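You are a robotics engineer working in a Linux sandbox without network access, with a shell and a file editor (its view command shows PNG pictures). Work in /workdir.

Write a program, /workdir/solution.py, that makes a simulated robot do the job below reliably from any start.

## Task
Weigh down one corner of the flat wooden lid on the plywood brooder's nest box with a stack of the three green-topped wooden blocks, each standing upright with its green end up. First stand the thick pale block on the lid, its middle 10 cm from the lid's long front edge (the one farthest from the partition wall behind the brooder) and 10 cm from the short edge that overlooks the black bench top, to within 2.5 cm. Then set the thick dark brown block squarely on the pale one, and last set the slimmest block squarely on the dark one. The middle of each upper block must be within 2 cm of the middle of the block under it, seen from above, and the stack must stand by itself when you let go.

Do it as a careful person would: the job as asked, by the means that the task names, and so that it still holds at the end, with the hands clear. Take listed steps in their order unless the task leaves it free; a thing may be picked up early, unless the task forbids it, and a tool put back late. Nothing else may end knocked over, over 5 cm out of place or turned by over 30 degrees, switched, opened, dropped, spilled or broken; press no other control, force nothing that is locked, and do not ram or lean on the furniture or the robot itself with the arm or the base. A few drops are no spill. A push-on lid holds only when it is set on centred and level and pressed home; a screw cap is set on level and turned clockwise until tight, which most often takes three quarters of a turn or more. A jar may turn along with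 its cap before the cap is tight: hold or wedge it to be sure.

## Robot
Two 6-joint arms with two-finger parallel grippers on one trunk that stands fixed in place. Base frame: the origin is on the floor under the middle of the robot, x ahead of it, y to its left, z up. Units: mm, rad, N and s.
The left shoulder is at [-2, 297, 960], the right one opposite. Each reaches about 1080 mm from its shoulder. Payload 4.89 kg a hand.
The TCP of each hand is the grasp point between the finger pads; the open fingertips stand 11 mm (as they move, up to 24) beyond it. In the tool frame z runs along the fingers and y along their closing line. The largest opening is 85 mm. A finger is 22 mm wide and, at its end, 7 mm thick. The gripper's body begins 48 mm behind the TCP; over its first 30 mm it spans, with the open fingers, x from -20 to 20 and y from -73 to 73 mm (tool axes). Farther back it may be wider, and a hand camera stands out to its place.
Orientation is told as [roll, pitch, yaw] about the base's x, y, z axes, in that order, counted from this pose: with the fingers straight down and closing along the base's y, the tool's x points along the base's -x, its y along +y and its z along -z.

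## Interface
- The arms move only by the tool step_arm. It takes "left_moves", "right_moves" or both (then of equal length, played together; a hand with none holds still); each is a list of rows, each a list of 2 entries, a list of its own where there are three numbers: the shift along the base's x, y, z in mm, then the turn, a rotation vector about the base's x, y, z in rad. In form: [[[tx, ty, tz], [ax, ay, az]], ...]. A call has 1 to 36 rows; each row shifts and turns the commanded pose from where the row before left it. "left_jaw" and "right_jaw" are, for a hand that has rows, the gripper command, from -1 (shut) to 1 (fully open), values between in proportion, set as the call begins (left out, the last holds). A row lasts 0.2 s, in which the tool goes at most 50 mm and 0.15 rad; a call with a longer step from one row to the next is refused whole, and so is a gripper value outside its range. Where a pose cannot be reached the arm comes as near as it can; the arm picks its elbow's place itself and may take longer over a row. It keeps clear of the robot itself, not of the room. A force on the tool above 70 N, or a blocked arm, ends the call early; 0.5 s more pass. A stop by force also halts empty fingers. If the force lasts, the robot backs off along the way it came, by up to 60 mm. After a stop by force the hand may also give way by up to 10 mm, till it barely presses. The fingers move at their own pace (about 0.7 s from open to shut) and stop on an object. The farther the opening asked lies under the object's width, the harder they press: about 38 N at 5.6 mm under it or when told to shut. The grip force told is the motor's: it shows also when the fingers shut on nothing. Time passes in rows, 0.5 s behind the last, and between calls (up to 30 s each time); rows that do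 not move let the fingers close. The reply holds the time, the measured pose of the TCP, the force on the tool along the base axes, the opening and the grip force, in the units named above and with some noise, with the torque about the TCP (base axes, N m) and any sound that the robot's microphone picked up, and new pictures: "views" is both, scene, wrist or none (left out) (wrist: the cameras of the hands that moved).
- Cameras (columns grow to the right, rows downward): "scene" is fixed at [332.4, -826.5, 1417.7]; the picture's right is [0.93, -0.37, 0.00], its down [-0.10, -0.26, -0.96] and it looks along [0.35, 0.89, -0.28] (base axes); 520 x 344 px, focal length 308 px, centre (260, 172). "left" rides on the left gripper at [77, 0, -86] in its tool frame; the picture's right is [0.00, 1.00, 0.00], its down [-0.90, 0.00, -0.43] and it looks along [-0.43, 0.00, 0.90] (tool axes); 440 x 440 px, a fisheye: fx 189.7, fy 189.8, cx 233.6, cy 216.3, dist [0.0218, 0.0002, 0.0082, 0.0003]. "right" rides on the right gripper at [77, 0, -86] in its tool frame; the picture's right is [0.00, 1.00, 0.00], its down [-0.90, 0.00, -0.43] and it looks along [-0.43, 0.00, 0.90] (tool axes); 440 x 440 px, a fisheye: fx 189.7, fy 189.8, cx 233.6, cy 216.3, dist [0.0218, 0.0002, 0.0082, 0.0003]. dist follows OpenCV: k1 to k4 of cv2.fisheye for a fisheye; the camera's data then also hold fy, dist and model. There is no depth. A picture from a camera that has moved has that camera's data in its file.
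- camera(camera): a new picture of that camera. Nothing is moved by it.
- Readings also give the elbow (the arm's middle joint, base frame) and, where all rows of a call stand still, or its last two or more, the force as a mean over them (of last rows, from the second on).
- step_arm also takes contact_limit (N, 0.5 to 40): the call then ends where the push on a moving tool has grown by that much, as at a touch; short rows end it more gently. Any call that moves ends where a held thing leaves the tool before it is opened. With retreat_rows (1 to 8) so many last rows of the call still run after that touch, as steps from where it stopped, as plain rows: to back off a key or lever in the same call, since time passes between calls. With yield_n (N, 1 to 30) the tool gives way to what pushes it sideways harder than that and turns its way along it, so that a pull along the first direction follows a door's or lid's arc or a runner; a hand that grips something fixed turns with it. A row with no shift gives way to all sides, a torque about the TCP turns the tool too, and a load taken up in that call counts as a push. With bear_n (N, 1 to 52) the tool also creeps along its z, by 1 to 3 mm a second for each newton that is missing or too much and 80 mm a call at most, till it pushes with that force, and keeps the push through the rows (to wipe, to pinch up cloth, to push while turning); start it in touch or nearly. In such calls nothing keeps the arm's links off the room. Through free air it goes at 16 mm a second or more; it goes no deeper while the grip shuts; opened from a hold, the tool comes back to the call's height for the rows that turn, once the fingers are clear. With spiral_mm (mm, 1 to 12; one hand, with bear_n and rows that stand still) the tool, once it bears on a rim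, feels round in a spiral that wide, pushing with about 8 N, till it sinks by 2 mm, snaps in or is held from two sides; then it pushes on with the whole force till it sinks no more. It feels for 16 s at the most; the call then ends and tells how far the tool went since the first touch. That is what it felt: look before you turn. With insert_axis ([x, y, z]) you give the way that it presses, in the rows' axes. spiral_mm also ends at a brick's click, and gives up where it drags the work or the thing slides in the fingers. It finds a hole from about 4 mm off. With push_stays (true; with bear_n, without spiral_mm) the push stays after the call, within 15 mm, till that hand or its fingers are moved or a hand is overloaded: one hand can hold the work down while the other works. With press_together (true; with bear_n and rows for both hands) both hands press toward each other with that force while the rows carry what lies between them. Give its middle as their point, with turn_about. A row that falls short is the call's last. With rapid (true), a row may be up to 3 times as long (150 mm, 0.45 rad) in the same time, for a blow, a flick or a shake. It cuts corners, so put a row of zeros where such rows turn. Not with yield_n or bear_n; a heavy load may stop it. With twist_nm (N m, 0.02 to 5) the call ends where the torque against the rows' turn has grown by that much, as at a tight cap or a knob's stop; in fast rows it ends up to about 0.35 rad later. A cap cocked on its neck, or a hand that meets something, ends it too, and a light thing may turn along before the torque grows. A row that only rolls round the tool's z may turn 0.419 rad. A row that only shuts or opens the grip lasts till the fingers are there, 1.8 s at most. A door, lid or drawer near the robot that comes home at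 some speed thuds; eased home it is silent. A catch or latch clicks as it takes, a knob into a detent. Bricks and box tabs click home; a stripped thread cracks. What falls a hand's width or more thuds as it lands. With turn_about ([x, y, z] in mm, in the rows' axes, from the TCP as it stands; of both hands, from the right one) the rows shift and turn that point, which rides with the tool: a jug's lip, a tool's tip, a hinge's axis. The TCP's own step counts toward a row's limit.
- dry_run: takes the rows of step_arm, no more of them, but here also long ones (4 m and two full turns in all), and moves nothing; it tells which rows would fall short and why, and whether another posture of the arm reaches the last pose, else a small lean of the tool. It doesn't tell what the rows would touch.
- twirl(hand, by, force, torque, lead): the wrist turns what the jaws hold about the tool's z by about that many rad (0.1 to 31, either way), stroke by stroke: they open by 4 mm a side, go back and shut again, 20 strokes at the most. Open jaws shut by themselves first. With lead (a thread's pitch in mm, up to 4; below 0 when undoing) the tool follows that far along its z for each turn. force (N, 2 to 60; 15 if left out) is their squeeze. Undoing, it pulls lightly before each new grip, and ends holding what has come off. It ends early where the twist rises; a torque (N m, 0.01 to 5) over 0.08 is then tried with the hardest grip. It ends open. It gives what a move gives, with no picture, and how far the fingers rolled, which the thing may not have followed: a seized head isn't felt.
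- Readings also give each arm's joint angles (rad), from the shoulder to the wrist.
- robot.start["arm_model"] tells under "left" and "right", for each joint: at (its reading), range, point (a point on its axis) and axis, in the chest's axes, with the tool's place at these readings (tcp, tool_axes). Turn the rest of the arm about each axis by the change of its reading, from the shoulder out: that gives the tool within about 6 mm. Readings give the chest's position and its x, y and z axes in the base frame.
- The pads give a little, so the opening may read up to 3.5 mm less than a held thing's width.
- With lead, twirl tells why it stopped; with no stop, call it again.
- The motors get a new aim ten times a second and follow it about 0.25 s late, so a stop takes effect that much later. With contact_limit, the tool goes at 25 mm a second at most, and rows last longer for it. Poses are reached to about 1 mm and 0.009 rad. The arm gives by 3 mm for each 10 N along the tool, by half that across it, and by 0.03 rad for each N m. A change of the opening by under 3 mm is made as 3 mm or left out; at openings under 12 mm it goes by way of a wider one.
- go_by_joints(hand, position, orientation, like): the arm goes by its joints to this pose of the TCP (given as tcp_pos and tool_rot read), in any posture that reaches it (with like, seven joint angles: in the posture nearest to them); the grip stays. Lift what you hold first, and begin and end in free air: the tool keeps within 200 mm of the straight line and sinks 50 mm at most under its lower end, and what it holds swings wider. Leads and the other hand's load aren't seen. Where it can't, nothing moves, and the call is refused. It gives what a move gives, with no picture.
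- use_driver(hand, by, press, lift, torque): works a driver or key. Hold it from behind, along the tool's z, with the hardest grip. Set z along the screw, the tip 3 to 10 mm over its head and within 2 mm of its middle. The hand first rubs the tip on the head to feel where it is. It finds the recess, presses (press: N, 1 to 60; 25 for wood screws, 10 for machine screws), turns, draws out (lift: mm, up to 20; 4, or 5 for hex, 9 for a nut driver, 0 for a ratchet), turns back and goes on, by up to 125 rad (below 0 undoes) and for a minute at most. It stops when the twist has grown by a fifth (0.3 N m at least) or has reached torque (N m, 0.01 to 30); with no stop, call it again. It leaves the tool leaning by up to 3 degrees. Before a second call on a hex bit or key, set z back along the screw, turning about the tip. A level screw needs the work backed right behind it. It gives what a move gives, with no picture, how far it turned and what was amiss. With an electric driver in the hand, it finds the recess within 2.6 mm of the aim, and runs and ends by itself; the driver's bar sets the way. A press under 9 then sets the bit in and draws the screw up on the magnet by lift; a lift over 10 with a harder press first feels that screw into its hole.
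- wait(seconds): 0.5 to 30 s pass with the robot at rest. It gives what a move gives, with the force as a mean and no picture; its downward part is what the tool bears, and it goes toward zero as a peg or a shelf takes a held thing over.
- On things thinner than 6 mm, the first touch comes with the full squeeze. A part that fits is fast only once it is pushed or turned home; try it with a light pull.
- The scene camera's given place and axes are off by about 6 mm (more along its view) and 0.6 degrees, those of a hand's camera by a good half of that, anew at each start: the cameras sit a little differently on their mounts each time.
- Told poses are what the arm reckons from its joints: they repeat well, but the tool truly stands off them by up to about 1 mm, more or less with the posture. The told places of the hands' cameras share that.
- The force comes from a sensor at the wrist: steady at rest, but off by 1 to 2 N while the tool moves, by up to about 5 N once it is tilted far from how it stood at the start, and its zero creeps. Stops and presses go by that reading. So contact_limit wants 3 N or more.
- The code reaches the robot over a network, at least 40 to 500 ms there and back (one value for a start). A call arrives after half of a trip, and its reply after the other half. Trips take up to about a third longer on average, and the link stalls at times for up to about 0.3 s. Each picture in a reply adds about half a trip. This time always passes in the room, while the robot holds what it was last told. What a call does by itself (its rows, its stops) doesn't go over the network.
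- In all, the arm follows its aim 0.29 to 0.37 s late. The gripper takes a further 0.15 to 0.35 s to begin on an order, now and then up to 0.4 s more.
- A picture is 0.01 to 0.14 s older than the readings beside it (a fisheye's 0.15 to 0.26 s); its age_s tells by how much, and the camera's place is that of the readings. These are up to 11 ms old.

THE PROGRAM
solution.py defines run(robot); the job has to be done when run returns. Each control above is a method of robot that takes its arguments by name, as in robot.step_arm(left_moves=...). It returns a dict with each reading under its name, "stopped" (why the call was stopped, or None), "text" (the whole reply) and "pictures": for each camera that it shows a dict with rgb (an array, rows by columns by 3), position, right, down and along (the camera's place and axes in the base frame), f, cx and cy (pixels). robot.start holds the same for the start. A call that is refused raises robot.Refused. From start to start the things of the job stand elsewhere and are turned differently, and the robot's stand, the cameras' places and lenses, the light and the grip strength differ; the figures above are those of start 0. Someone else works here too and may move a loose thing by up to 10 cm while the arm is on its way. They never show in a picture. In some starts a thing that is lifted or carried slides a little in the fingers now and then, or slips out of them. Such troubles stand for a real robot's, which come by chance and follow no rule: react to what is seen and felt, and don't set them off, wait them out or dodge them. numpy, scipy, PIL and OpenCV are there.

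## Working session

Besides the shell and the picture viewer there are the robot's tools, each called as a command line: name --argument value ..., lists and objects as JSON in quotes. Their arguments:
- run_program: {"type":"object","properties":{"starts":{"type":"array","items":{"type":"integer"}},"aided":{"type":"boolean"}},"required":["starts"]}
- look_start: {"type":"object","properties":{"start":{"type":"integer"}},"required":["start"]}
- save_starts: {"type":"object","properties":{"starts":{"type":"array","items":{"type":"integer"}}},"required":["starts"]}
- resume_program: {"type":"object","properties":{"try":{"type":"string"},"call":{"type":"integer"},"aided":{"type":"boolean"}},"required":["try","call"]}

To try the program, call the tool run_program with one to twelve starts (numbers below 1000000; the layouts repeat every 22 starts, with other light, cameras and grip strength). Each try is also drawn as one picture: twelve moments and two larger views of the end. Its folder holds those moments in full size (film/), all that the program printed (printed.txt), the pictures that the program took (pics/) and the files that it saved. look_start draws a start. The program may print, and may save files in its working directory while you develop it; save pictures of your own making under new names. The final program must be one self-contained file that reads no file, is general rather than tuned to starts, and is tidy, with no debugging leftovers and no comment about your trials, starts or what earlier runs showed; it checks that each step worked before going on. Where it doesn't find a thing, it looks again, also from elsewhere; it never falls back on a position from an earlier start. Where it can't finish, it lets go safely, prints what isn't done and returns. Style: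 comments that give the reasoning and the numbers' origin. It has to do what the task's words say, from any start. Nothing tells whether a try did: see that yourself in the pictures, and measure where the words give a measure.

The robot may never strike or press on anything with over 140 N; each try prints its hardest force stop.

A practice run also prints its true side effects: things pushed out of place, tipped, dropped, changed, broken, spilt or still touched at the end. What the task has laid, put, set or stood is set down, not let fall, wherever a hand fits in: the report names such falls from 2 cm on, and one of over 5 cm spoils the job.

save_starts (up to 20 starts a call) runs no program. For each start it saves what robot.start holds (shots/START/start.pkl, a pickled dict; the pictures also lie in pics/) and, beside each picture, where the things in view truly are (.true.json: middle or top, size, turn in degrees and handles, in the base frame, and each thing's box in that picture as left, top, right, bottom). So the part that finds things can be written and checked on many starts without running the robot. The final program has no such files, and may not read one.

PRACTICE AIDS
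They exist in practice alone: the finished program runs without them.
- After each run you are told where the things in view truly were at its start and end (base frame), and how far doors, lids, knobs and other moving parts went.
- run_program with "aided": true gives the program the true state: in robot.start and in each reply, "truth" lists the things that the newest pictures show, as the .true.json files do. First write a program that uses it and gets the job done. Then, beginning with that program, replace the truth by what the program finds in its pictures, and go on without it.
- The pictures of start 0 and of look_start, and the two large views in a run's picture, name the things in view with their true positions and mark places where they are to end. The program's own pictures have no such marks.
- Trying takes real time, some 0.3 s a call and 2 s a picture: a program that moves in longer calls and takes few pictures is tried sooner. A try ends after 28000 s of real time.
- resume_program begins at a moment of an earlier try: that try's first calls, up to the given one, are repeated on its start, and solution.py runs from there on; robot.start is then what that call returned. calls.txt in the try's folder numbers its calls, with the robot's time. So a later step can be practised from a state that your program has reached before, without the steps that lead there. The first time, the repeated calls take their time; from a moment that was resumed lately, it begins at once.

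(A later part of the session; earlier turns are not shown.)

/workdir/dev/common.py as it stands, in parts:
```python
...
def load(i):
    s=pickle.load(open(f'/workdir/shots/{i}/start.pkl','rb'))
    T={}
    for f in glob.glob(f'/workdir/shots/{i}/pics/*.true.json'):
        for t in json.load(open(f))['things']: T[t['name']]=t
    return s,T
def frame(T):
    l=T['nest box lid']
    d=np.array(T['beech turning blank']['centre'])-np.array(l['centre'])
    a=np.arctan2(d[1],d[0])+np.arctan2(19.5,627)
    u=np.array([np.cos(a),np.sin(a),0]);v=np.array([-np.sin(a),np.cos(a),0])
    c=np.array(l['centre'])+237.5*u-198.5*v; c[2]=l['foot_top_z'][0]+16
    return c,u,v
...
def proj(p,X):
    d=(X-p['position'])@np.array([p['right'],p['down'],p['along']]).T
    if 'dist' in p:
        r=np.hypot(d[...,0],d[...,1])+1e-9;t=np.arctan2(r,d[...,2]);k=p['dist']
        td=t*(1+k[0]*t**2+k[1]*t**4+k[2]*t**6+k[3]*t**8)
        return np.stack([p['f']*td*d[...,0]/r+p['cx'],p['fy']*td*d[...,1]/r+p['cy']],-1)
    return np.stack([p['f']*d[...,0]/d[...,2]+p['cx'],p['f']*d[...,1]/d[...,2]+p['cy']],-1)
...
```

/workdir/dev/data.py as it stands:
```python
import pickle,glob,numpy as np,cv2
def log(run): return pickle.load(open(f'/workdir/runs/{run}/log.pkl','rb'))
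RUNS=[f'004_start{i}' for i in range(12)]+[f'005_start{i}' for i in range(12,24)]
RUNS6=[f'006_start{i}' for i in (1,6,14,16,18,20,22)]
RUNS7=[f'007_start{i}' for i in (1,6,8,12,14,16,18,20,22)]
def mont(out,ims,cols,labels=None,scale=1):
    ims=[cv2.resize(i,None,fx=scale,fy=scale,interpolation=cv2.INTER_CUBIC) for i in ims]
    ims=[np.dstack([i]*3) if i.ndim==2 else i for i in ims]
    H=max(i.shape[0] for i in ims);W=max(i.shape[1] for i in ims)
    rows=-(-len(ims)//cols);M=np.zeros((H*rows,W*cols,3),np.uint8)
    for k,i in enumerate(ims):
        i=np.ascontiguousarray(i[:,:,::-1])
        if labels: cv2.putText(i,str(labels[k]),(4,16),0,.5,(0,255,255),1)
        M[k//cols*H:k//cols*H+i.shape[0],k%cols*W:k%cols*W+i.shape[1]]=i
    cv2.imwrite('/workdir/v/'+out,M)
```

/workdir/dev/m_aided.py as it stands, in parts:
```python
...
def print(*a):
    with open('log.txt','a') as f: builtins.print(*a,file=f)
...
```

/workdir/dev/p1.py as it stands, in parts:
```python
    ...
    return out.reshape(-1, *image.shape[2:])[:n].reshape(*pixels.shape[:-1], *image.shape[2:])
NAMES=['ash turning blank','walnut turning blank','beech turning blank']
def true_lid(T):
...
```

View /workdir/v/a.png

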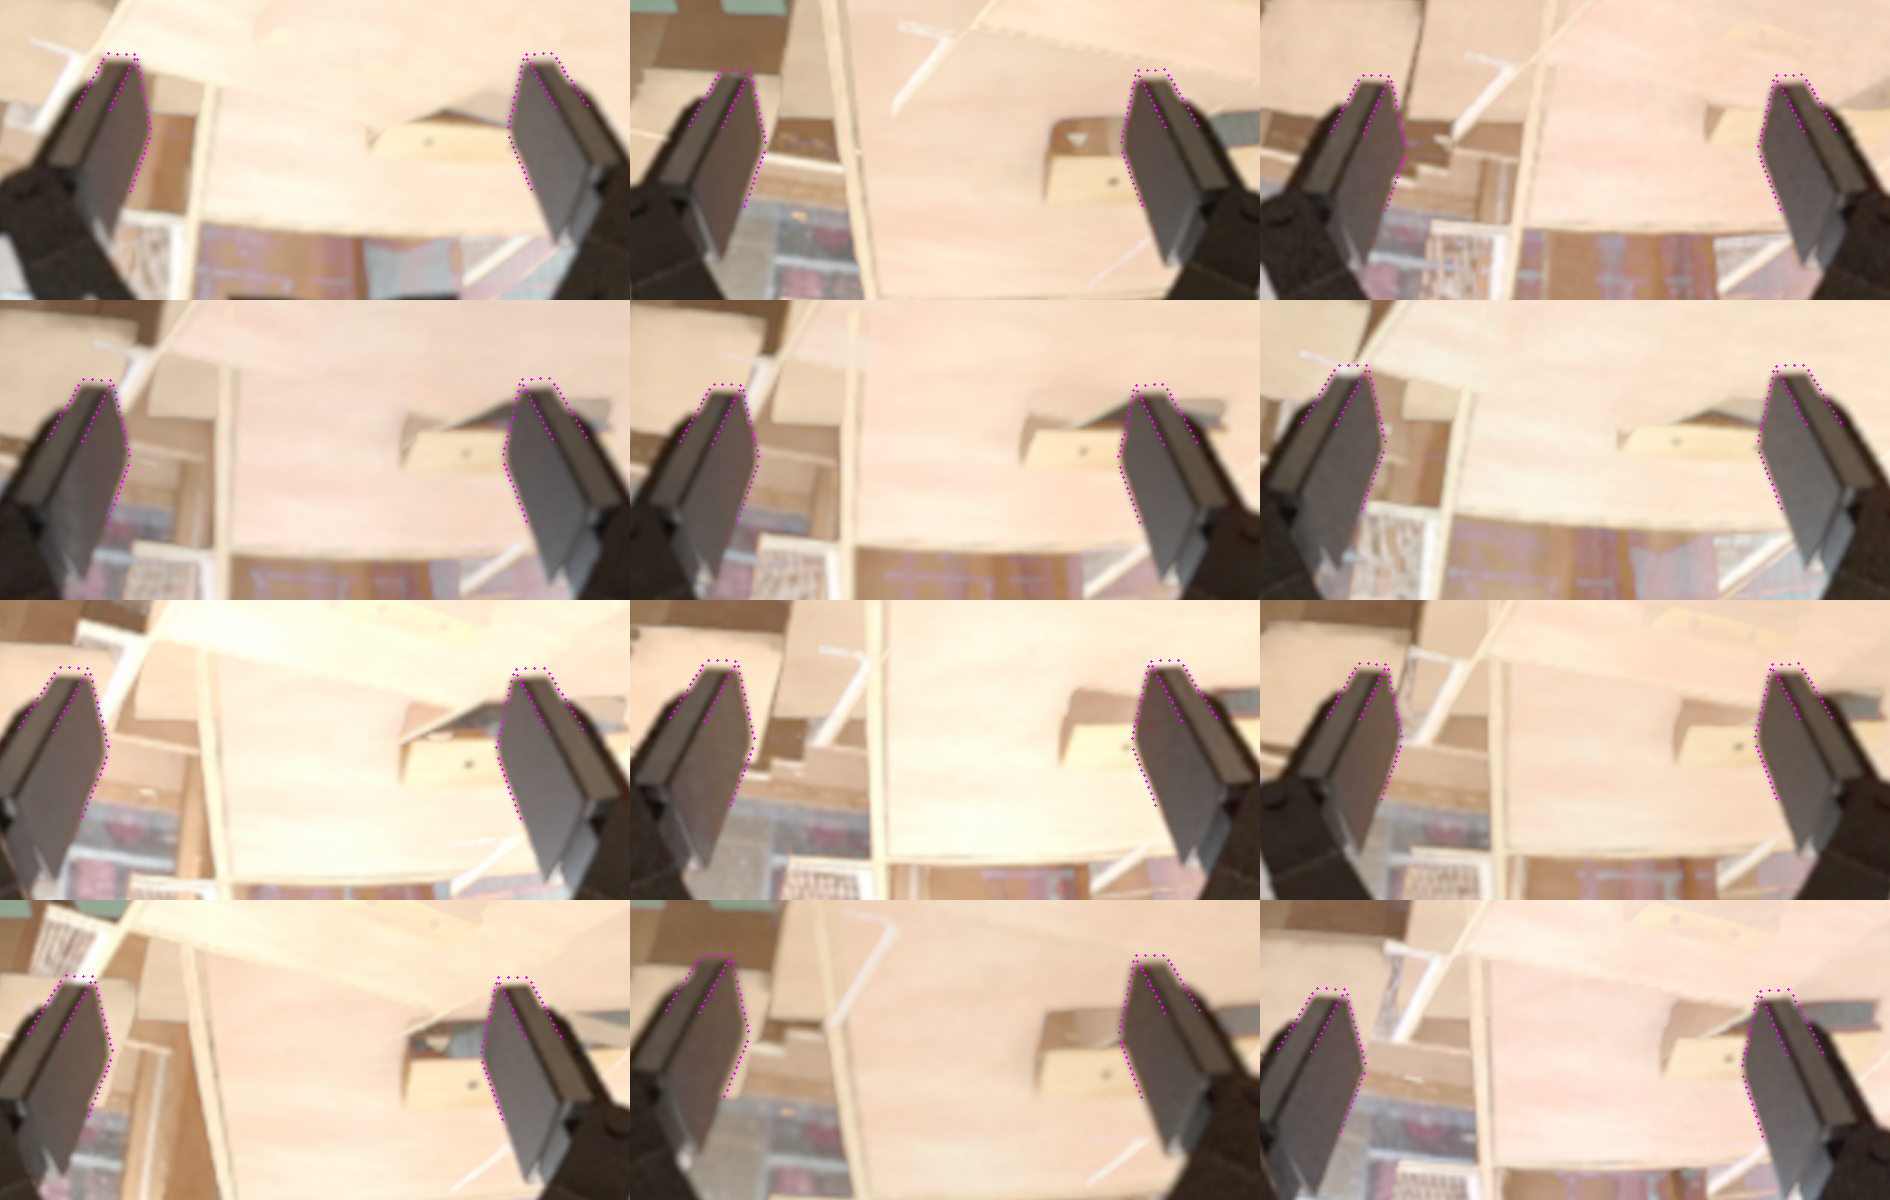

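```bash
mkdir -p /workdir/src && cd /workdir/src && cat > a_geometry.py <<'E'
import copy
import itertools
from dataclasses import dataclass, replace

import cv2
import numpy as np
from scipy.optimize import least_squares
from scipy.spatial.distance import cdist
from scipy.spatial.transform import Rotation

# ------------------------------------------------------------------------------------------------
# Geometry (mm and rad; tilts of the hand in degrees)
# ------------------------------------------------------------------------------------------------

UP = np.array([0.0, 0.0, 1.0])


def unit(v):
    return v / (np.linalg.norm(v, axis=-1, keepdims=True) + 1e-12)


def heading(yaw):
    return np.array([np.cos(yaw), np.sin(yaw), 0.0])


def upright_axes(yaw):
    return np.column_stack([heading(yaw), heading(yaw + np.pi / 2), UP])


def lying_axes(yaw):
    """Axes of a block on its side whose green end points along the yaw."""
    return np.column_stack([UP, heading(yaw - np.pi / 2), heading(yaw)])


def tool_axes(ahead, tilt):
    """A hand raised by `tilt` from straight down toward `ahead`, its camera trailing below."""
    z = np.sin(np.radians(tilt)) * ahead - np.cos(np.radians(tilt)) * UP
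    y = np.cross(UP, ahead)
    return np.column_stack([np.cross(y, z), y, z])


@dataclass(eq=False)
class Pose:
    pos: np.ndarray
    axes: np.ndarray  # its x, y and z axes as columns

    def at(self, *local):
        return self.to_base(np.array(local, float))

    def to_base(self, points):
        return self.pos + points @ self.axes.T

    def to_local(self, points):
        return (points - self.pos) @ self.axes

    def shifted(self, by):
        return Pose(self.pos + by, self.axes)

    def inverse(self):
        return Pose(-self.axes.T @ self.pos, self.axes.T)

    def __matmul__(self, other):
        return Pose(self.to_base(other.pos), self.axes @ other.axes)


def turn_between(a, b):
    """The rotation vector, in base axes, that turns pose a into pose b."""
    return Rotation.from_matrix(b.axes @ a.axes.T).as_rotvec()


@dataclass(eq=False)
class Block:
    pose: Pose  # at the middle of the green end; z runs from the foot to that end
    width: float
    length: float

    @property
    def middle(self):
        return self.pose.at(0, 0, -self.length / 2)

    @property
    def upright(self):
        return self.pose.axes[2, 2] > 0.9

    @property
    def box(self):
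        half = self.width / 2
        return self.pose, (-half, -half, -self.length), (half, half, 0)


# The brooder's build, in the lid's frame. The origin is the lid's corner that the task measures
# from; x runs off the lid's short edge out over the bench, y back toward the partition wall.
LID_SIZE = np.array([475.0, 397.0])
RIM = 17.0  # the lid lies flush inside the box's walls: their thickness and the gap
BENCH = -320.0  # the bench top lies the nest box's height under the lid
BENCH_AREA = (RIM, -100.0), (540.0, 370.0)  # bench top that the brooder leaves free, at most
LID_AREA = (-LID_SIZE[0], 0.0), (0.0, LID_SIZE[1])
GOAL = (-100.0, 100.0, 0.0)  # the task's 10 cm from both edges


def within(area, local):
    return np.all((local[..., :2] > area[0]) & (local[..., :2] < area[1]), axis=-1)


E
cat > b_vision.py <<'E'
# ------------------------------------------------------------------------------------------------
# Pictures: everything is found by laying an outline of known shape on the edges in the pictures
# ------------------------------------------------------------------------------------------------

# Weights on red, green and blue for what the inside of an outline has more of than its outside.
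# The paint has about 1.1 times as much green as red; wood and bench have 0.7 to 0.85 times.
GREENER = np.array([-0.85, 1.0, 0.0])
BRIGHTER = np.full(3, 1 / 3)
ANY_COLOUR = None
CLEAR_STEP = 12.0  # a step of so many grey levels stands well above the cameras' grain


class View:
    """One picture of a hand's fisheye camera, with the hand's pose and opening at the time."""

    def __init__(self, picture, tool, opening):
        self.told = Pose(np.array(picture["position"], float),
                         np.column_stack([picture[k] for k in ("right", "down", "along")]))
        self.pose, self.tool, self.opening = self.told, tool, opening
        self.focal = np.array([picture["f"], picture["fy"]])
        self.centre = np.array([picture["cx"], picture["cy"]])
        # OpenCV's fisheye model as a table, so that it can be read both ways.
        self.angles = np.linspace(0, 1.6, 161)
        self.radii = self.angles * np.polyval([*picture["dist"][::-1], 1], self.angles ** 2)
        self.rgb = cv2.GaussianBlur(np.asarray(picture["rgb"], np.float32), (0, 0), 0.7)

    def remount(self, offset):
        """Puts the camera where it truly sits: `offset` (tool axes) from its told place."""
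        self.pose = self.told.shifted(self.tool.axes @ offset)

    def project(self, points):
        local = self.pose.to_local(points)
        aside = np.hypot(local[..., 0], local[..., 1]) + 1e-9
        radius = np.interp(np.arctan2(aside, local[..., 2]), self.angles, self.radii)
        return self.centre + self.focal * local[..., :2] * (radius / aside)[..., None]

    def on_level(self, pixels, height):
        """Where the pixels' rays meet a level plane under the camera (far off if they rise)."""
        flat = (pixels - self.centre) / self.focal
        angle = np.interp(np.linalg.norm(flat, axis=-1, keepdims=True), self.radii, self.angles)
        rays = np.concatenate([unit(flat) * np.sin(angle), np.cos(angle)], -1) @ self.pose.axes.T
        return self.pose.pos + rays * (height - self.pose.pos[2]) / np.minimum(rays[..., 2:], -1e-3)

    def colours(self, pixels):
        flat = pixels.reshape(-1, 2).astype(np.float32)
        sheet = np.resize(flat, (len(flat) // 1024 + 1, 1024, 2))  # remap takes no long rows
        found = cv2.remap(self.rgb, sheet, None, cv2.INTER_LINEAR)
        return found.reshape(-1, 3)[:len(flat)].reshape(*pixels.shape[:-1], 3)

    def sees(self, points):
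        """Which points lie inside the lens's 63 degree circle and not behind the gripper."""
        local = self.pose.to_local(points)
        seen = local[..., 2] > np.cos(np.radians(63)) * np.linalg.norm(local, axis=-1)
        if self.opening is None:
            return seen
        eye = self.tool.to_local(self.pose.pos)
        ray = self.tool.to_local(points) - eye
        pad = self.opening / 2
        for x in (15, -15):  # the gripper's two flat sides: palm, pad and outer link
            share = (x - eye[0]) / np.minimum(ray[..., 0], -1e-6)
            y, z = np.abs(eye[1] + share * ray[..., 1]), eye[2] + share * ray[..., 2]
            front = np.interp(y, [pad - 25, pad - 3, pad - 2, pad + 10, pad + 11, 75, 90],
                              [-52, -22, 15, 15, -8, -20, -100])
            seen &= (share > 1) | (z > front)
        return seen


def rectangle(centre, a, b, spacing):
    """Outline of a face with half sides a and b that looks along a x b.

    An outline is an array (3, n, 3): points on the edges, the same 1 mm along their edge, and the
    same 1 mm into the face. Corners are left out, as blur rounds them.
    """
    centre, a, b = (np.array(v, float) for v in (centre, a, b))
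    sides = []
    for out, along in ((a, b), (b, -a), (-a, -b), (-b, a)):
        count = int(2 * np.linalg.norm(along) / spacing) + 1
        points = centre + out + np.linspace(-0.88, 0.88, count)[:, None] * along
        sides.append(np.stack([points, points + unit(along), points - unit(out)]))
    return np.concatenate(sides, 1)


def cuboid(centre, half_sides, spacing):
    half = np.diag(half_sides)
    return np.concatenate([rectangle(centre + s * half[k], s * half[k - 2], half[k - 1], spacing)
                           for k in range(3) for s in (1, -1)], 1)


def top_outline(block):
    return rectangle((0, 0, 0), (block.width / 2, 0, 0), (0, block.width / 2, 0), 3)


def block_outline(block, spacing):
    half = block.width / 2
    return cuboid((0, 0, -block.length / 2), (half, half, block.length / 2), spacing)


def nudged(outline, nudge):
    """The outline under one or many nudges: shift (3), rotation vector (3) and growth."""
    turn = Rotation.from_rotvec(nudge[..., 3:6]).as_matrix() * (1 + nudge[..., 6, None, None])
    return np.einsum("...ij,knj->k...ni", turn, outline, optimize=True) + nudge[..., None, :3]


def nudge_pose(nudge):
    return Pose(nudge[:3], Rotation.from_rotvec(nudge[3:6]).as_matrix())


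def edge_pixels(view, outline):
    """An outline's pixels, their inward normals, and which belong to faces that the camera sees."""
    pixels, onward, inward = view.project(outline)
    along = unit(onward - pixels)
    normals = np.stack([along[..., 1], -along[..., 0]], -1)
    facing = np.sum(normals * (inward - pixels), -1) > 0
    return pixels, normals, facing & view.sees(outline[0])


def contrast(difference, colour):
    return np.linalg.norm(difference, axis=-1) / 2 if colour is ANY_COLOUR else difference @ colour


def vote(step):
    """A step's vote for an edge. It levels off, so that one glaring edge can't outvote the rest."""
    return step / (np.abs(step) + CLEAR_STEP)


def search_outline(views, outline, pose, colour, **ranges):
    """The pose on a grid round `pose` (ranges x, y, z, rx, ry, rz in its axes) with most votes."""
    axes = [ranges.get(name, [0.0]) for name in ("x", "y", "z", "rx", "ry", "rz", "growth")]
    nudges = np.array(list(itertools.product(*axes)))
    placed = pose.to_base(nudged(outline, nudges))
    votes, voters = 0.0, 10.0  # ten blank votes keep a mostly hidden outline from winning
    for view in views:
        pixels, normals, seen = edge_pixels(view, placed)
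        step = view.colours(pixels + 1.5 * normals) - view.colours(pixels - 1.5 * normals)
        votes, voters = votes + np.sum(seen * vote(contrast(step, colour)), -1), voters + seen.sum(-1)
    return pose @ nudge_pose(nudges[np.argmax(votes / voters)])


def fit_outline(views, outline, pose, colour, spread, reaches=(4, 2)):
    """Draws the outline onto the strongest edges within `reaches` pixels, one reach after another.

    `spread` tells for each part of a nudge how far it may be off (0: not at all). Returns the
    pose, the outline's scale and the share of its visible points that end within a pixel of an edge.
    """
    spread = np.array(spread, float)
    state = np.zeros(7)

    def misses(state):
        points = pose.to_base(nudged(outline[:1], state * spread))[0]
        return np.concatenate([np.sum((view.project(points[seen]) - edge) * normals, -1)
                               for view, seen, edge, normals in matches])

    def residuals(state):
        miss = misses(state)  # far misses are other things' edges and count for little
        return np.concatenate([weights * miss / (1 + (4 * miss / reach) ** 2) ** 0.4, state])

    for reach in reaches:
        offsets = np.arange(-reach - 1, reach + 1.1, 0.25)
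        matches, weights = [], []
        for view in views:
            pixels, normals, seen = edge_pixels(view, pose.to_base(nudged(outline, state * spread)))
            pixels, normals = pixels[seen], normals[seen]
            across = view.colours(pixels[:, None] + offsets[:, None] * normals[:, None])
            steps = contrast(across[:, 8:] - across[:, :-8], colour)  # over two pixels
            best = steps.argmax(1)
            matches.append((view, seen, pixels + offsets[best + 4, None] * normals, normals))
            is_peak = (best > 0) & (best < steps.shape[1] - 1)
            weights.append(is_peak * np.clip(steps.max(1) / CLEAR_STEP, 0, 1))
        weights = np.concatenate(weights)
        if len(weights) < 20:
            return pose, 1.0, 0.0
        state = least_squares(residuals, state, xtol=1e-3, ftol=1e-4).x
    nudge = state * spread
    return pose @ nudge_pose(nudge), 1 + nudge[6], np.mean((weights > 0.3) & (np.abs(misses(state)) < 1))


def find_rectangles(views, centre, radius, size, pitch, colour):
    """Level rectangles of a size at centre's height: the best for each yaw, as (votes, pose)."""
    ticks = np.arange(-radius, radius, pitch)
    grid = np.stack([*np.meshgrid(ticks, ticks, indexing="ij"), np.zeros((len(ticks),) * 2)], -1)
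    half = np.round(np.array(size) / 2 / pitch).astype(int)
    found = []
    for yaw in np.arange(0, np.pi, 2 / half.max()):  # corners move two cells from yaw to yaw
        points = Pose(centre, upright_axes(yaw)).to_base(grid)
        edges = np.zeros((2, *grid.shape[:2]), np.float32)
        for view in views:
            flat, seen = view.colours(view.project(points)), view.sees(points)
            for k in range(2):
                step = contrast(np.roll(flat, -1, k) - np.roll(flat, 1, k), colour)
                edges[k] += seen * vote(step / 2) / len(views)
        votes = 0.0
        for k, window in enumerate(((2 * half[1] + 1, 1), (1, 2 * half[0] + 1))):
            side = cv2.blur(edges[k], window)
            # Into the rectangle a signed step rises on the near side and falls on the far one.
            far = np.roll(side, -half[k], k) * (1 if colour is ANY_COLOUR else -1)
            votes = votes + (np.roll(side, half[k], k) + far) / 4
        inner = np.s_[half[0] + 1:-half[0] - 1, half[1] + 1:-half[1] - 1]
        best = np.unravel_index(votes[inner].argmax(), votes[inner].shape)
        found.append((votes[inner][best], Pose(points[inner][best], upright_axes(yaw))))
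    return sorted(found, key=lambda f: -f[0])


def find_mount_offset(views):
    """How far a hand's camera sits from its told place, from where it sees the open fingertips.

    The told place is several mm off, and a thick block leaves only 6 mm beside each finger.
    """
    view = copy.copy(views[-1])
    view.pose, view.opening = view.told, None
    view.rgb = np.max([v.rgb for v in views], 0)  # only the fingers stay dark in all pictures
    # The tips are 22 x 7 mm, 85 mm apart and end 11 mm beyond the TCP; glare eats 0.5 mm of them.
    tips = np.concatenate([cuboid((0, y, -8), (10.5, 3, 18), 2) for y in (46, -46)], 1)
    tips = tips[:, tips[0, :, 2] > -10]
    grid = np.arange(-14, 15, 2.0)
    tool = search_outline([view], tips, view.tool, -BRIGHTER, x=grid, y=grid, z=grid)
    tool, _, quality = fit_outline([view], tips, tool, -BRIGHTER, (5, 5, 5, 0, 0, 0, 0))
    return -view.tool.to_local(tool.pos) if quality > 0.4 else np.zeros(3)


BOX_TOP = rectangle((-LID_SIZE[0] / 2, LID_SIZE[1] / 2, 0), (LID_SIZE[0] / 2 + RIM, 0, 0),
                    (0, LID_SIZE[1] / 2 + RIM, 0), 8)


def fit_lid(views, lid):
    """The lid's frame, from the two bright edges of the nest box that meet at its corner."""
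    near = BOX_TOP[:, (BOX_TOP[0, :, 0] > 0) | (BOX_TOP[0, :, 1] < 0)]
    lid, _, quality = fit_outline(views, near, lid, BRIGHTER, (20, 20, 20, 0, 0, 0.1, 0), (8, 4, 2))
    return lid if quality > 0.5 else None


def find_lid(views):
    """Looks for the nest box's lit top within the arms' reach, between the chest and the hands."""
    found = [find_rectangles(views, np.array([800.0, 150.0, height]), 700, LID_SIZE + 2 * RIM, 10,
                             BRIGHTER)[0] for height in range(1100, 1320, 20)]
    top = max(found, key=lambda f: f[0])[1]
    if top.axes[:, 1] @ top.pos < 0:  # the robot stands in front, so the wall is away from it
        top = top @ Pose(np.zeros(3), upright_axes(np.pi))
    return fit_lid(views, Pose(top.at(LID_SIZE[0] / 2, -LID_SIZE[1] / 2, 0), top.axes))


def green_patches(view, height):
    """The middle and side of each block-sized green patch, were it level at that height."""
    red, green, blue = np.moveaxis(cv2.GaussianBlur(view.rgb, (0, 0), 1), -1, 0)
    # The paint's green is 1.12 times the mean of its red and blue, in warm light as in cold.
    mask = (green > 0.53 * (red + blue) + 1) & (green > 0.97 * red)
    mask = cv2.morphologyEx(mask.astype(np.uint8), cv2.MORPH_OPEN, np.ones((3, 3), np.uint8))
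    patches = []
    for contour in cv2.findContours(mask, cv2.RETR_EXTERNAL, cv2.CHAIN_APPROX_NONE)[0]:
        moments = cv2.moments(view.on_level(contour[:, 0], height)[:, None, :2].astype(np.float32))
        if 30 ** 2 < moments["m00"] < 100 ** 2:
            middle = np.array([moments["m10"] / moments["m00"], moments["m01"] / moments["m00"], height])
            patches.append((middle, np.sqrt(moments["m00"])))
    return patches


def fit_top(views, block, growth=0.0):
    """A standing block drawn onto its green top's edges, and the fit's quality."""
    pose, scale, quality = fit_outline(views, top_outline(block), block.pose, GREENER,
                                       (10, 10, 5, 0, 0, 0.2, growth), (6, 3, 2))
    return replace(block, pose=pose, width=block.width * scale), quality


def top_at(views, block, place, growth=0.0):
    """Like fit_top, for a block whose top is near `place` and may be turned any way."""
    grid = np.arange(-6, 7, 3.0)
    pose = search_outline(views, top_outline(block), Pose(place, np.eye(3)), GREENER,
                          x=grid, y=grid, rz=np.radians(np.arange(0, 90, 5)))
    return fit_top(views, replace(block, pose=pose), growth)


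def find_standing(views, lid, area, level):
    """All blocks that stand green end up on a surface, measured from two views or more."""
    surface = lid.pos[2] + level
    found = []
    for view in views:
        for place, side in green_patches(view, surface + 104):  # blocks are about 104 mm long
            if within(area, lid.to_local(place)) and all(np.linalg.norm(place - b.pose.pos) > 40 for b in found):
                block, quality = top_at(views, Block(None, side + 4, 0), place, growth=0.2)
                block.length = block.pose.pos[2] - surface
                if quality > 0.5 and 40 < block.width < 82 and 90 < block.length < 120:
                    found.append(block)
    return found


def side_brightness(views, block):
    """How light the block's wood is, just under the green end where neighbours don't hide it."""
    levels = []
    for view, k in itertools.product(views, range(4)):
        face = block.pose @ Pose(np.zeros(3), upright_axes(k * np.pi / 2))
        points = np.array([face.at(block.width / 2, y, z) for y in (-15, 0, 15) for z in (-20, -30, -40)])
        if unit(view.pose.pos - points[4]) @ face.axes[:, 0] > 0.25:
            levels.extend(view.colours(view.project(points))[view.sees(points), 1])
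    return np.median(levels) if levels else np.nan


E
cat > ../dev/lib.py <<'E'
import glob,sys,types
src=''.join(open(f).read() for f in sorted(glob.glob('/workdir/src/[a-y]_*.py')))
exec(compile(src,'all','exec'))
from data import *
from common import frame
np.set_printoptions(precision=1,suppress=True,linewidth=220,floatmode='fixed',sign=' ')
NAMES=['ash turning blank','walnut turning blank','beech turning blank']
def true_lid(T):
    c,u,v=frame(T);c[2]-=3;return Pose(c,np.column_stack([u,v,UP]))
SIZES=dict(zip(NAMES,((72,103),(70,108),(54,101))))
def true_block(t):
    p=np.array(t['centre']);p[2]=t['foot_top_z'][1]
    return Block(Pose(p,upright_axes(np.radians(t['yaw']))),*SIZES[t['name']])
def mkview(e,off=None):
    V=View(e['pic'],Pose(*e['tool']),e['opening'])
    if off is not None:V.remount(off[e['cam']])
    return V
def offsets(L):
    return {c:find_mount_offset([mkview(e) for e in L[:5] if e['cam']==c]) for c in('left','right')}
def draw(V,outline,scale=3,im=None,col=(255,0,255)):
    if im is None: im=cv2.resize((255*(np.clip(V.rgb,0,255)/255)**.6).astype(np.uint8),None,fx=scale,fy=scale,interpolation=cv2.INTER_CUBIC)
    if outline is None: return im
    p,n,seen=edge_pixels(V,outline)
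    for a in p[seen]: cv2.circle(im,tuple(np.round((a+.5)*scale-.5).astype(int).tolist()),1 if scale>2 else 0,col,-1)
    return im
E
cd ../dev && cat > t3.py <<'E'
from lib import *
import time
for r in RUNS:
    L=log(r);T=L[0]['truth'];TL=true_lid(T);t0=time.time()
    lid=find_lid([mkview(e) for e in L[:2]]);t1=time.time()
    err=lambda l:np.r_[TL.to_local(l.at(*GOAL))-GOAL,np.degrees(turn_between(TL,l)[2])] if l else None
    off=offsets(L);Vs=[mkview(e,off) for e in L[:5]];t2=time.time()
    lid2=fit_lid(Vs,lid or TL)
    B=find_standing([Vs[4],Vs[3]],lid2,BENCH_AREA,BENCH);B.sort(key=lambda b:TL.to_local(b.middle)[0])
    print(r[9:].ljust(2),err(lid),err(lid2),*[np.r_[(b.pose.pos-true_block(T[n]).pose.pos)@TL.axes,b.width,b.length,side_brightness([Vs[4]],b)].round().astype(int) for b,n in zip(B,NAMES)],len(B),np.diff([t0,t1,t2,time.time()]),int(off['left'].any()),int(off['right'].any()))
E
time python3 t3.py
```

```text
0  [-7.2 -2.0 -9.1 -0.2] [-2.6 -2.3 -2.0 -0.4] [ -3  -1  -4  73 102  37] [ -1  -1  -5  72 105  21] [-1  0 -4 57 99 50] 3 [ 2.5  1.0  0.2] 1 1
1  [ 2.9  2.0  9.3 -0.5] [-3.3  0.6  2.5 -0.6] [ -1   1   0  72 102  33] [ -1   1  -2  73 104  15] [-2  1 -2 57 98 41] 3 [ 2.3  0.9  0.2] 1 1
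2  [ 4.2 -2.2 10.7 -0.5] [-1.4 -0.4  2.1 -0.5] [-1  4 -6 74 96 38] [  1   3  -7  72 100  16] [  0  -2   0  57 100  51] 3 [ 2.4  1.0  0.3] 1 1
3  [ 1.1 -3.5  3.1 -0.8] [-0.9  1.0 -2.5 -0.8] [ -1   1  -5  74 101  30] [  0   0  -5  73 106  16] [ 1  0 -6 57 99 46] 3 [ 2.3  0.9  0.2] 1 1
4  [ -3.0  12.9 -11.9  -0.5] [-0.6  1.6 -4.8 -0.6] [  1   2  -5  73 104  38] [  3   2  -4  72 108  17] [  3   1  -4  56 101  49] 3 [ 2.3  1.0  0.2] 1 1
5  [ 3.6 -2.3 -0.8 -0.1] [ 0.8 -1.2  0.7 -0.2] [  2  -3  -1  72 102  38] [  2  -1  -1  72 107  21] [  2  -2  -1  56 100  54] 3 [ 2.5  1.0  0.2] 1 1
6  [11.3 -6.8  8.9 -0.7] [ 2.3  0.8  0.4 -0.4] [  5  -1  -2  72 102  44] [  5   0  -1  71 106  26] [  4  -2   0  57 101  62] 3 [ 2.4  1.0  0.2] 1 1
7  [-0.5 -2.4 -5.5  0.0] [-1.9  2.6 -6.9  0.0] [ -2   4  -9  74 102  34] [  1   3  -7  72 109  21] [  2   3  -6  57 103  54] 3 [ 2.4  1.0  0.2] 1 1
8  [-1.0 -0.6  0.0 -0.6] [-1.4  1.0 -2.9 -0.5] [  0   2  -6  74 101  32] [  0   1  -6  72 106  13] [  1   0  -4  57 100  47] 3 [ 2.5  1.0  0.2] 1 1
9  [ 3.5  4.7  2.9 -0.8] [-0.0  1.4  1.3 -0.5] [   4    1    0   72  103   38] [  4   1  -1  70 107  17] [  4   0  -1  55 100  53] 3 [ 2.6  0.9  0.2] 1 1
10 [ 7.3 -1.4  3.8 -0.7] [-0.1  1.8  0.2 -0.8] [ 1  3 -4 73 99 33] [  2   1  -2  73 106  17] [  2   2  -1  57 100  49] 3 [ 2.4  1.0  0.2] 1 1
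11 [ 4.6  8.1 -9.8 -0.9] [ 2.6  2.8 -5.6 -0.6] [  2   4  -9  74 100  35] [  5   3  -8  71 106  19] [  5   4  -3  57 104  46] 3 [ 2.3  1.0  0.2] 1 1
12 [ 2.9  3.7 -1.9  0.0] [-1.8  0.9 -0.8 -0.1] [ 1  3 -8 73 97 33] [  3   3  -3  73 106  13] [  3   4  -1  57 102  45] 3 [ 2.3  1.0  0.2] 1 1
13 [-2.3 -2.0 -8.0 -0.2] [-1.8  0.2  0.3 -0.2] [-1  1 -5 73 98 39] [  0   0  -4  71 105  20] [ 0  1 -4 56 98 57] 3 [ 2.4  0.9  0.2] 1 1
14 [-0.1 -6.2  3.9 -0.5] [-2.3  0.3 -1.0 -0.3] [  1   1  -5  74 100  31] [  2   1  -3  71 107  13] [  1  -2  -2  57 101  43] 3 [ 2.4  1.0  0.2] 1 1
15 [-0.3 -3.2 -0.5 -0.1] [-2.0  0.6 -2.1 -0.1] [  0   2  -6  74 100  31] [  1   1  -3  72 107  13] [  2   1  -2  57 102  45] 3 [ 2.4  0.9  0.2] 1 1
16 [ 8.1 -3.0  6.3 -0.5] [ 0.7  0.3  0.3 -0.5] [  3   0  -3  72 101  40] [  3   0  -1  71 106  21] [  2  -1   0  56 101  54] 3 [ 2.4  0.9  0.2] 1 1
17 [ 6.0 -1.9  2.4 -0.5] [-0.8  1.0 -0.3 -0.4] [ 2  3 -6 73 98 36] [  4   3  -7  71 103  17] [  3   3  -2  57 100  46] 3 [ 2.4  0.9  0.2] 1 0
18 [ 4.0 -5.5  2.4 -0.8] [-0.8  1.7 -1.2 -0.7] [  5   1  -6  73 100  35] [  7   1  -6  71 104  18] [   5    2    2   56  105   48] 3 [ 2.4  1.0  0.2] 1 1
19 [ 1.3  4.5 -5.4 -0.4] [ 0.6 -0.0 -2.3 -0.3] [  0   1  -6  74 100  40] [  1   1  -3  72 107  24] [  1   1  -2  56 101  59] 3 [ 2.4  0.9  0.2] 1 1
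20 [-0.8  9.4  0.1 -0.6] [ 0.9  4.9 -4.5 -0.6] [  1   5  -6  73 102  29] [  4   5  -8  72 105  15] [  4   3  -5  57 101  41] 3 [ 2.4  1.0  0.2] 1 1
21 [-2.1 13.3 -2.4 -0.8] [ 0.6  3.5 -2.7 -0.7] [  4   4  -5  73 102  26] [  5   3  -4  71 107  15] [  5   2  -2  55 102  46] 3 [ 2.2  0.9  0.2] 1 1
22 [-2.8  3.7 -6.0 -0.7] [ 2.3  3.1 -4.8 -0.3] [  2   3  -7  74 102  34] [  4   2  -3  71 109  18] [  4   0  -3  57 103  50] 3 [ 2.2  0.9  0.2] 1 1
23 [-2.9  0.9 -6.4 -0.1] [-0.5  3.0 -6.7  0.2] [  1   4  -8  74 102  39] [  4   2  -6  72 110  19] [  5   2  -4  57 105  52] 3 [ 2.4  1.0  0.2] 1 1
real	1m25.605s
user	1m28.767s
sys	0m7.055s
```

```bash
cd /workdir/dev && cat > mkoff.py <<'E'
from lib import *
pickle.dump({r:offsets(log(r)) for r in RUNS+RUNS6+RUNS7},open('off.pkl','wb'))
E
python3 mkoff.py; cat > t4.py <<'E'
from lib import *
OFF=pickle.load(open('off.pkl','rb'))
R={}
for r in RUNS:
    L=log(r);T=L[0]['truth'];TL=true_lid(T);off=OFF[r];Vs=[mkview(e,off) for e in L[:5]]
    for nm,vs in (('all',Vs),('left',[Vs[1],Vs[2],Vs[4]]),('s1l,s3l',[Vs[1],Vs[4]]),('s1l,s3l,s3r',[Vs[1],Vs[4],Vs[3]]),('s2,s3l',[Vs[2],Vs[4]])):
        l=fit_lid(vs,TL);R.setdefault('lid '+nm,[]).append(np.r_[TL.to_local(l.at(*GOAL))-GOAL,np.degrees(turn_between(TL,l)[2])])
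    for n in NAMES:
        E={e['tag']:e for e in L[::-1]}
        if 'near:'+n[:3] not in E: continue
        B=true_block(T[n]);near=mkview(E['near:'+n[:3]],off);far=mkview(E['far:'+n[:3]],off)
        for vn,vs in (('s3',Vs[3:5]),('s3l+far+near',[Vs[4],far,near]),('s3l+near',[Vs[4],near]),('s3+near',Vs[3:5]+[near])):
            b,q=fit_top(vs,B,.2)
            for cn,c in (('green',GREENER),('any',None),('g.7',np.array([-.7,1,0])),('g.5',np.array([-.5,1,0]))):
                p,s,q=fit_outline(vs,top_outline(b),b.pose,c,(10,10,10,0,0,.2,.2),(3,2))
                R.setdefault(vn+' '+cn,[]).append(np.r_[(p.pos-B.pose.pos)@TL.axes,np.degrees(turn_between(B.pose,p)[2]),b.width*s-B.width,q*10])
for k,v in R.items(): print(k.ljust(20),np.mean(v,0),np.std(v,0),np.abs(v).max(0))
E
time python3 t4.py
```

```text
lid all              [-0.5  1.2 -1.8 -0.4] [ 1.5  1.5  2.6  0.3] [ 3.3  4.9  6.8  0.8]
lid left             [-0.7 -0.0  0.5 -0.4] [ 1.4  1.3  1.2  0.3] [ 3.5  4.4  2.5  0.8]
lid s1l,s3l          [ 1.1 -0.7  2.0 -0.5] [ 1.8  2.9  1.3  0.2] [ 5.2  7.9  5.1  0.8]
lid s1l,s3l,s3r      [ 0.0  0.7 -0.4 -0.5] [ 2.3  3.1  3.5  0.3] [ 5.2  8.2  8.1  0.9]
lid s2,s3l           [-1.1 -0.1  0.7 -0.4] [ 1.4  1.1  1.1  0.2] [ 3.7  4.0  2.5  0.8]
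s3 green             [ 1.9  1.6 -4.2 -0.1  1.8  9.2] [ 2.1  1.8  2.6  0.6  0.8  1.0] [  6.7   5.5  10.5   1.6   3.4  10.0]
s3 any               [ 1.8  1.2 -2.9  0.0  0.1  9.0] [ 2.1  2.2  2.8  0.8  0.9  1.1] [  6.7   6.4   8.4   2.4   2.8  10.0]
s3 g.7               [ 1.8  1.7 -3.9 -0.1  1.2  9.2] [ 2.1  2.0  2.9  0.6  0.9  1.0] [  6.7   7.6  13.8   1.6   3.4  10.0]
s3 g.5               [ 1.9  1.4 -3.2 -0.0  0.6  9.2] [ 2.1  2.1  2.6  0.6  0.8  1.0] [  6.7   6.2   8.6   1.9   2.8  10.0]
s3l+far+near green   [ 0.1 -1.5 -0.6 -0.3  0.0  8.9] [ 1.0  2.0  1.0  0.5  0.7  0.7] [  2.3   4.8   2.7   1.4   1.8  10.0]
s3l+far+near any     [ 0.0 -1.6 -0.3 -0.2 -0.9  8.9] [ 0.9  2.1  0.9  0.5  0.9  0.7] [  2.2   6.5   2.3   1.2   3.3  10.0]
s3l+far+near g.7     [ 0.1 -1.6 -0.4 -0.2 -0.4  8.3] [ 1.1  2.1  1.0  0.5  0.8  0.7] [ 2.3  5.5  2.5  1.4  2.3  9.5]
s3l+far+near g.5     [ 0.1 -1.8 -0.2 -0.2 -0.6  8.0] [ 1.1  2.1  1.0  0.4  0.7  0.7] [ 2.3  6.5  2.3  1.0  2.1  9.3]
s3l+near green       [-0.1 -1.4 -0.7 -0.3 -0.3  8.4] [ 0.9  2.0  0.9  0.6  0.8  0.9] [ 2.2  5.0  2.7  1.7  2.2  9.9]
s3l+near any         [-0.1 -1.3 -0.4 -0.3 -0.8  8.7] [ 0.9  2.0  0.9  0.4  0.9  0.9] [ 2.2  5.5  2.6  1.2  2.9  9.9]
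s3l+near g.7         [-0.0 -1.4 -0.5 -0.3 -0.5  7.7] [ 1.0  2.1  0.9  0.6  0.9  0.9] [ 3.0  4.7  2.4  2.1  2.3  9.2]
s3l+near g.5         [-0.1 -1.5 -0.3 -0.3 -0.5  7.2] [ 1.0  2.1  0.9  0.7  0.9  1.0] [ 2.7  5.2  2.5  2.2  2.6  9.0]
s3+near green        [ 0.0  2.0 -2.4 -0.2  1.2  7.8] [ 1.0  1.8  1.0  0.5  0.8  0.9] [ 3.1  8.2  5.6  1.5  4.3  9.7]
s3+near any          [-0.0  1.8 -1.9 -0.3  0.6  7.9] [ 1.0  1.9  1.0  0.4  0.8  1.0] [  4.1   8.1   5.2   1.3   3.4  10.0]
s3+near g.7          [ 0.3  1.9 -2.4 -0.2  0.8  7.4] [ 1.2  1.8  1.0  0.6  0.9  0.9] [ 3.5  8.3  5.3  1.7  3.8  9.4]
s3+near g.5          [ 0.4  1.9 -2.3 -0.3  0.5  7.1] [ 1.3  1.9  1.1  0.6  1.0  0.9] [ 4.1  8.2  5.2  2.0  3.5  9.3]
real	0m27.396s
user	0m27.397s
sys	0m0.139s
```

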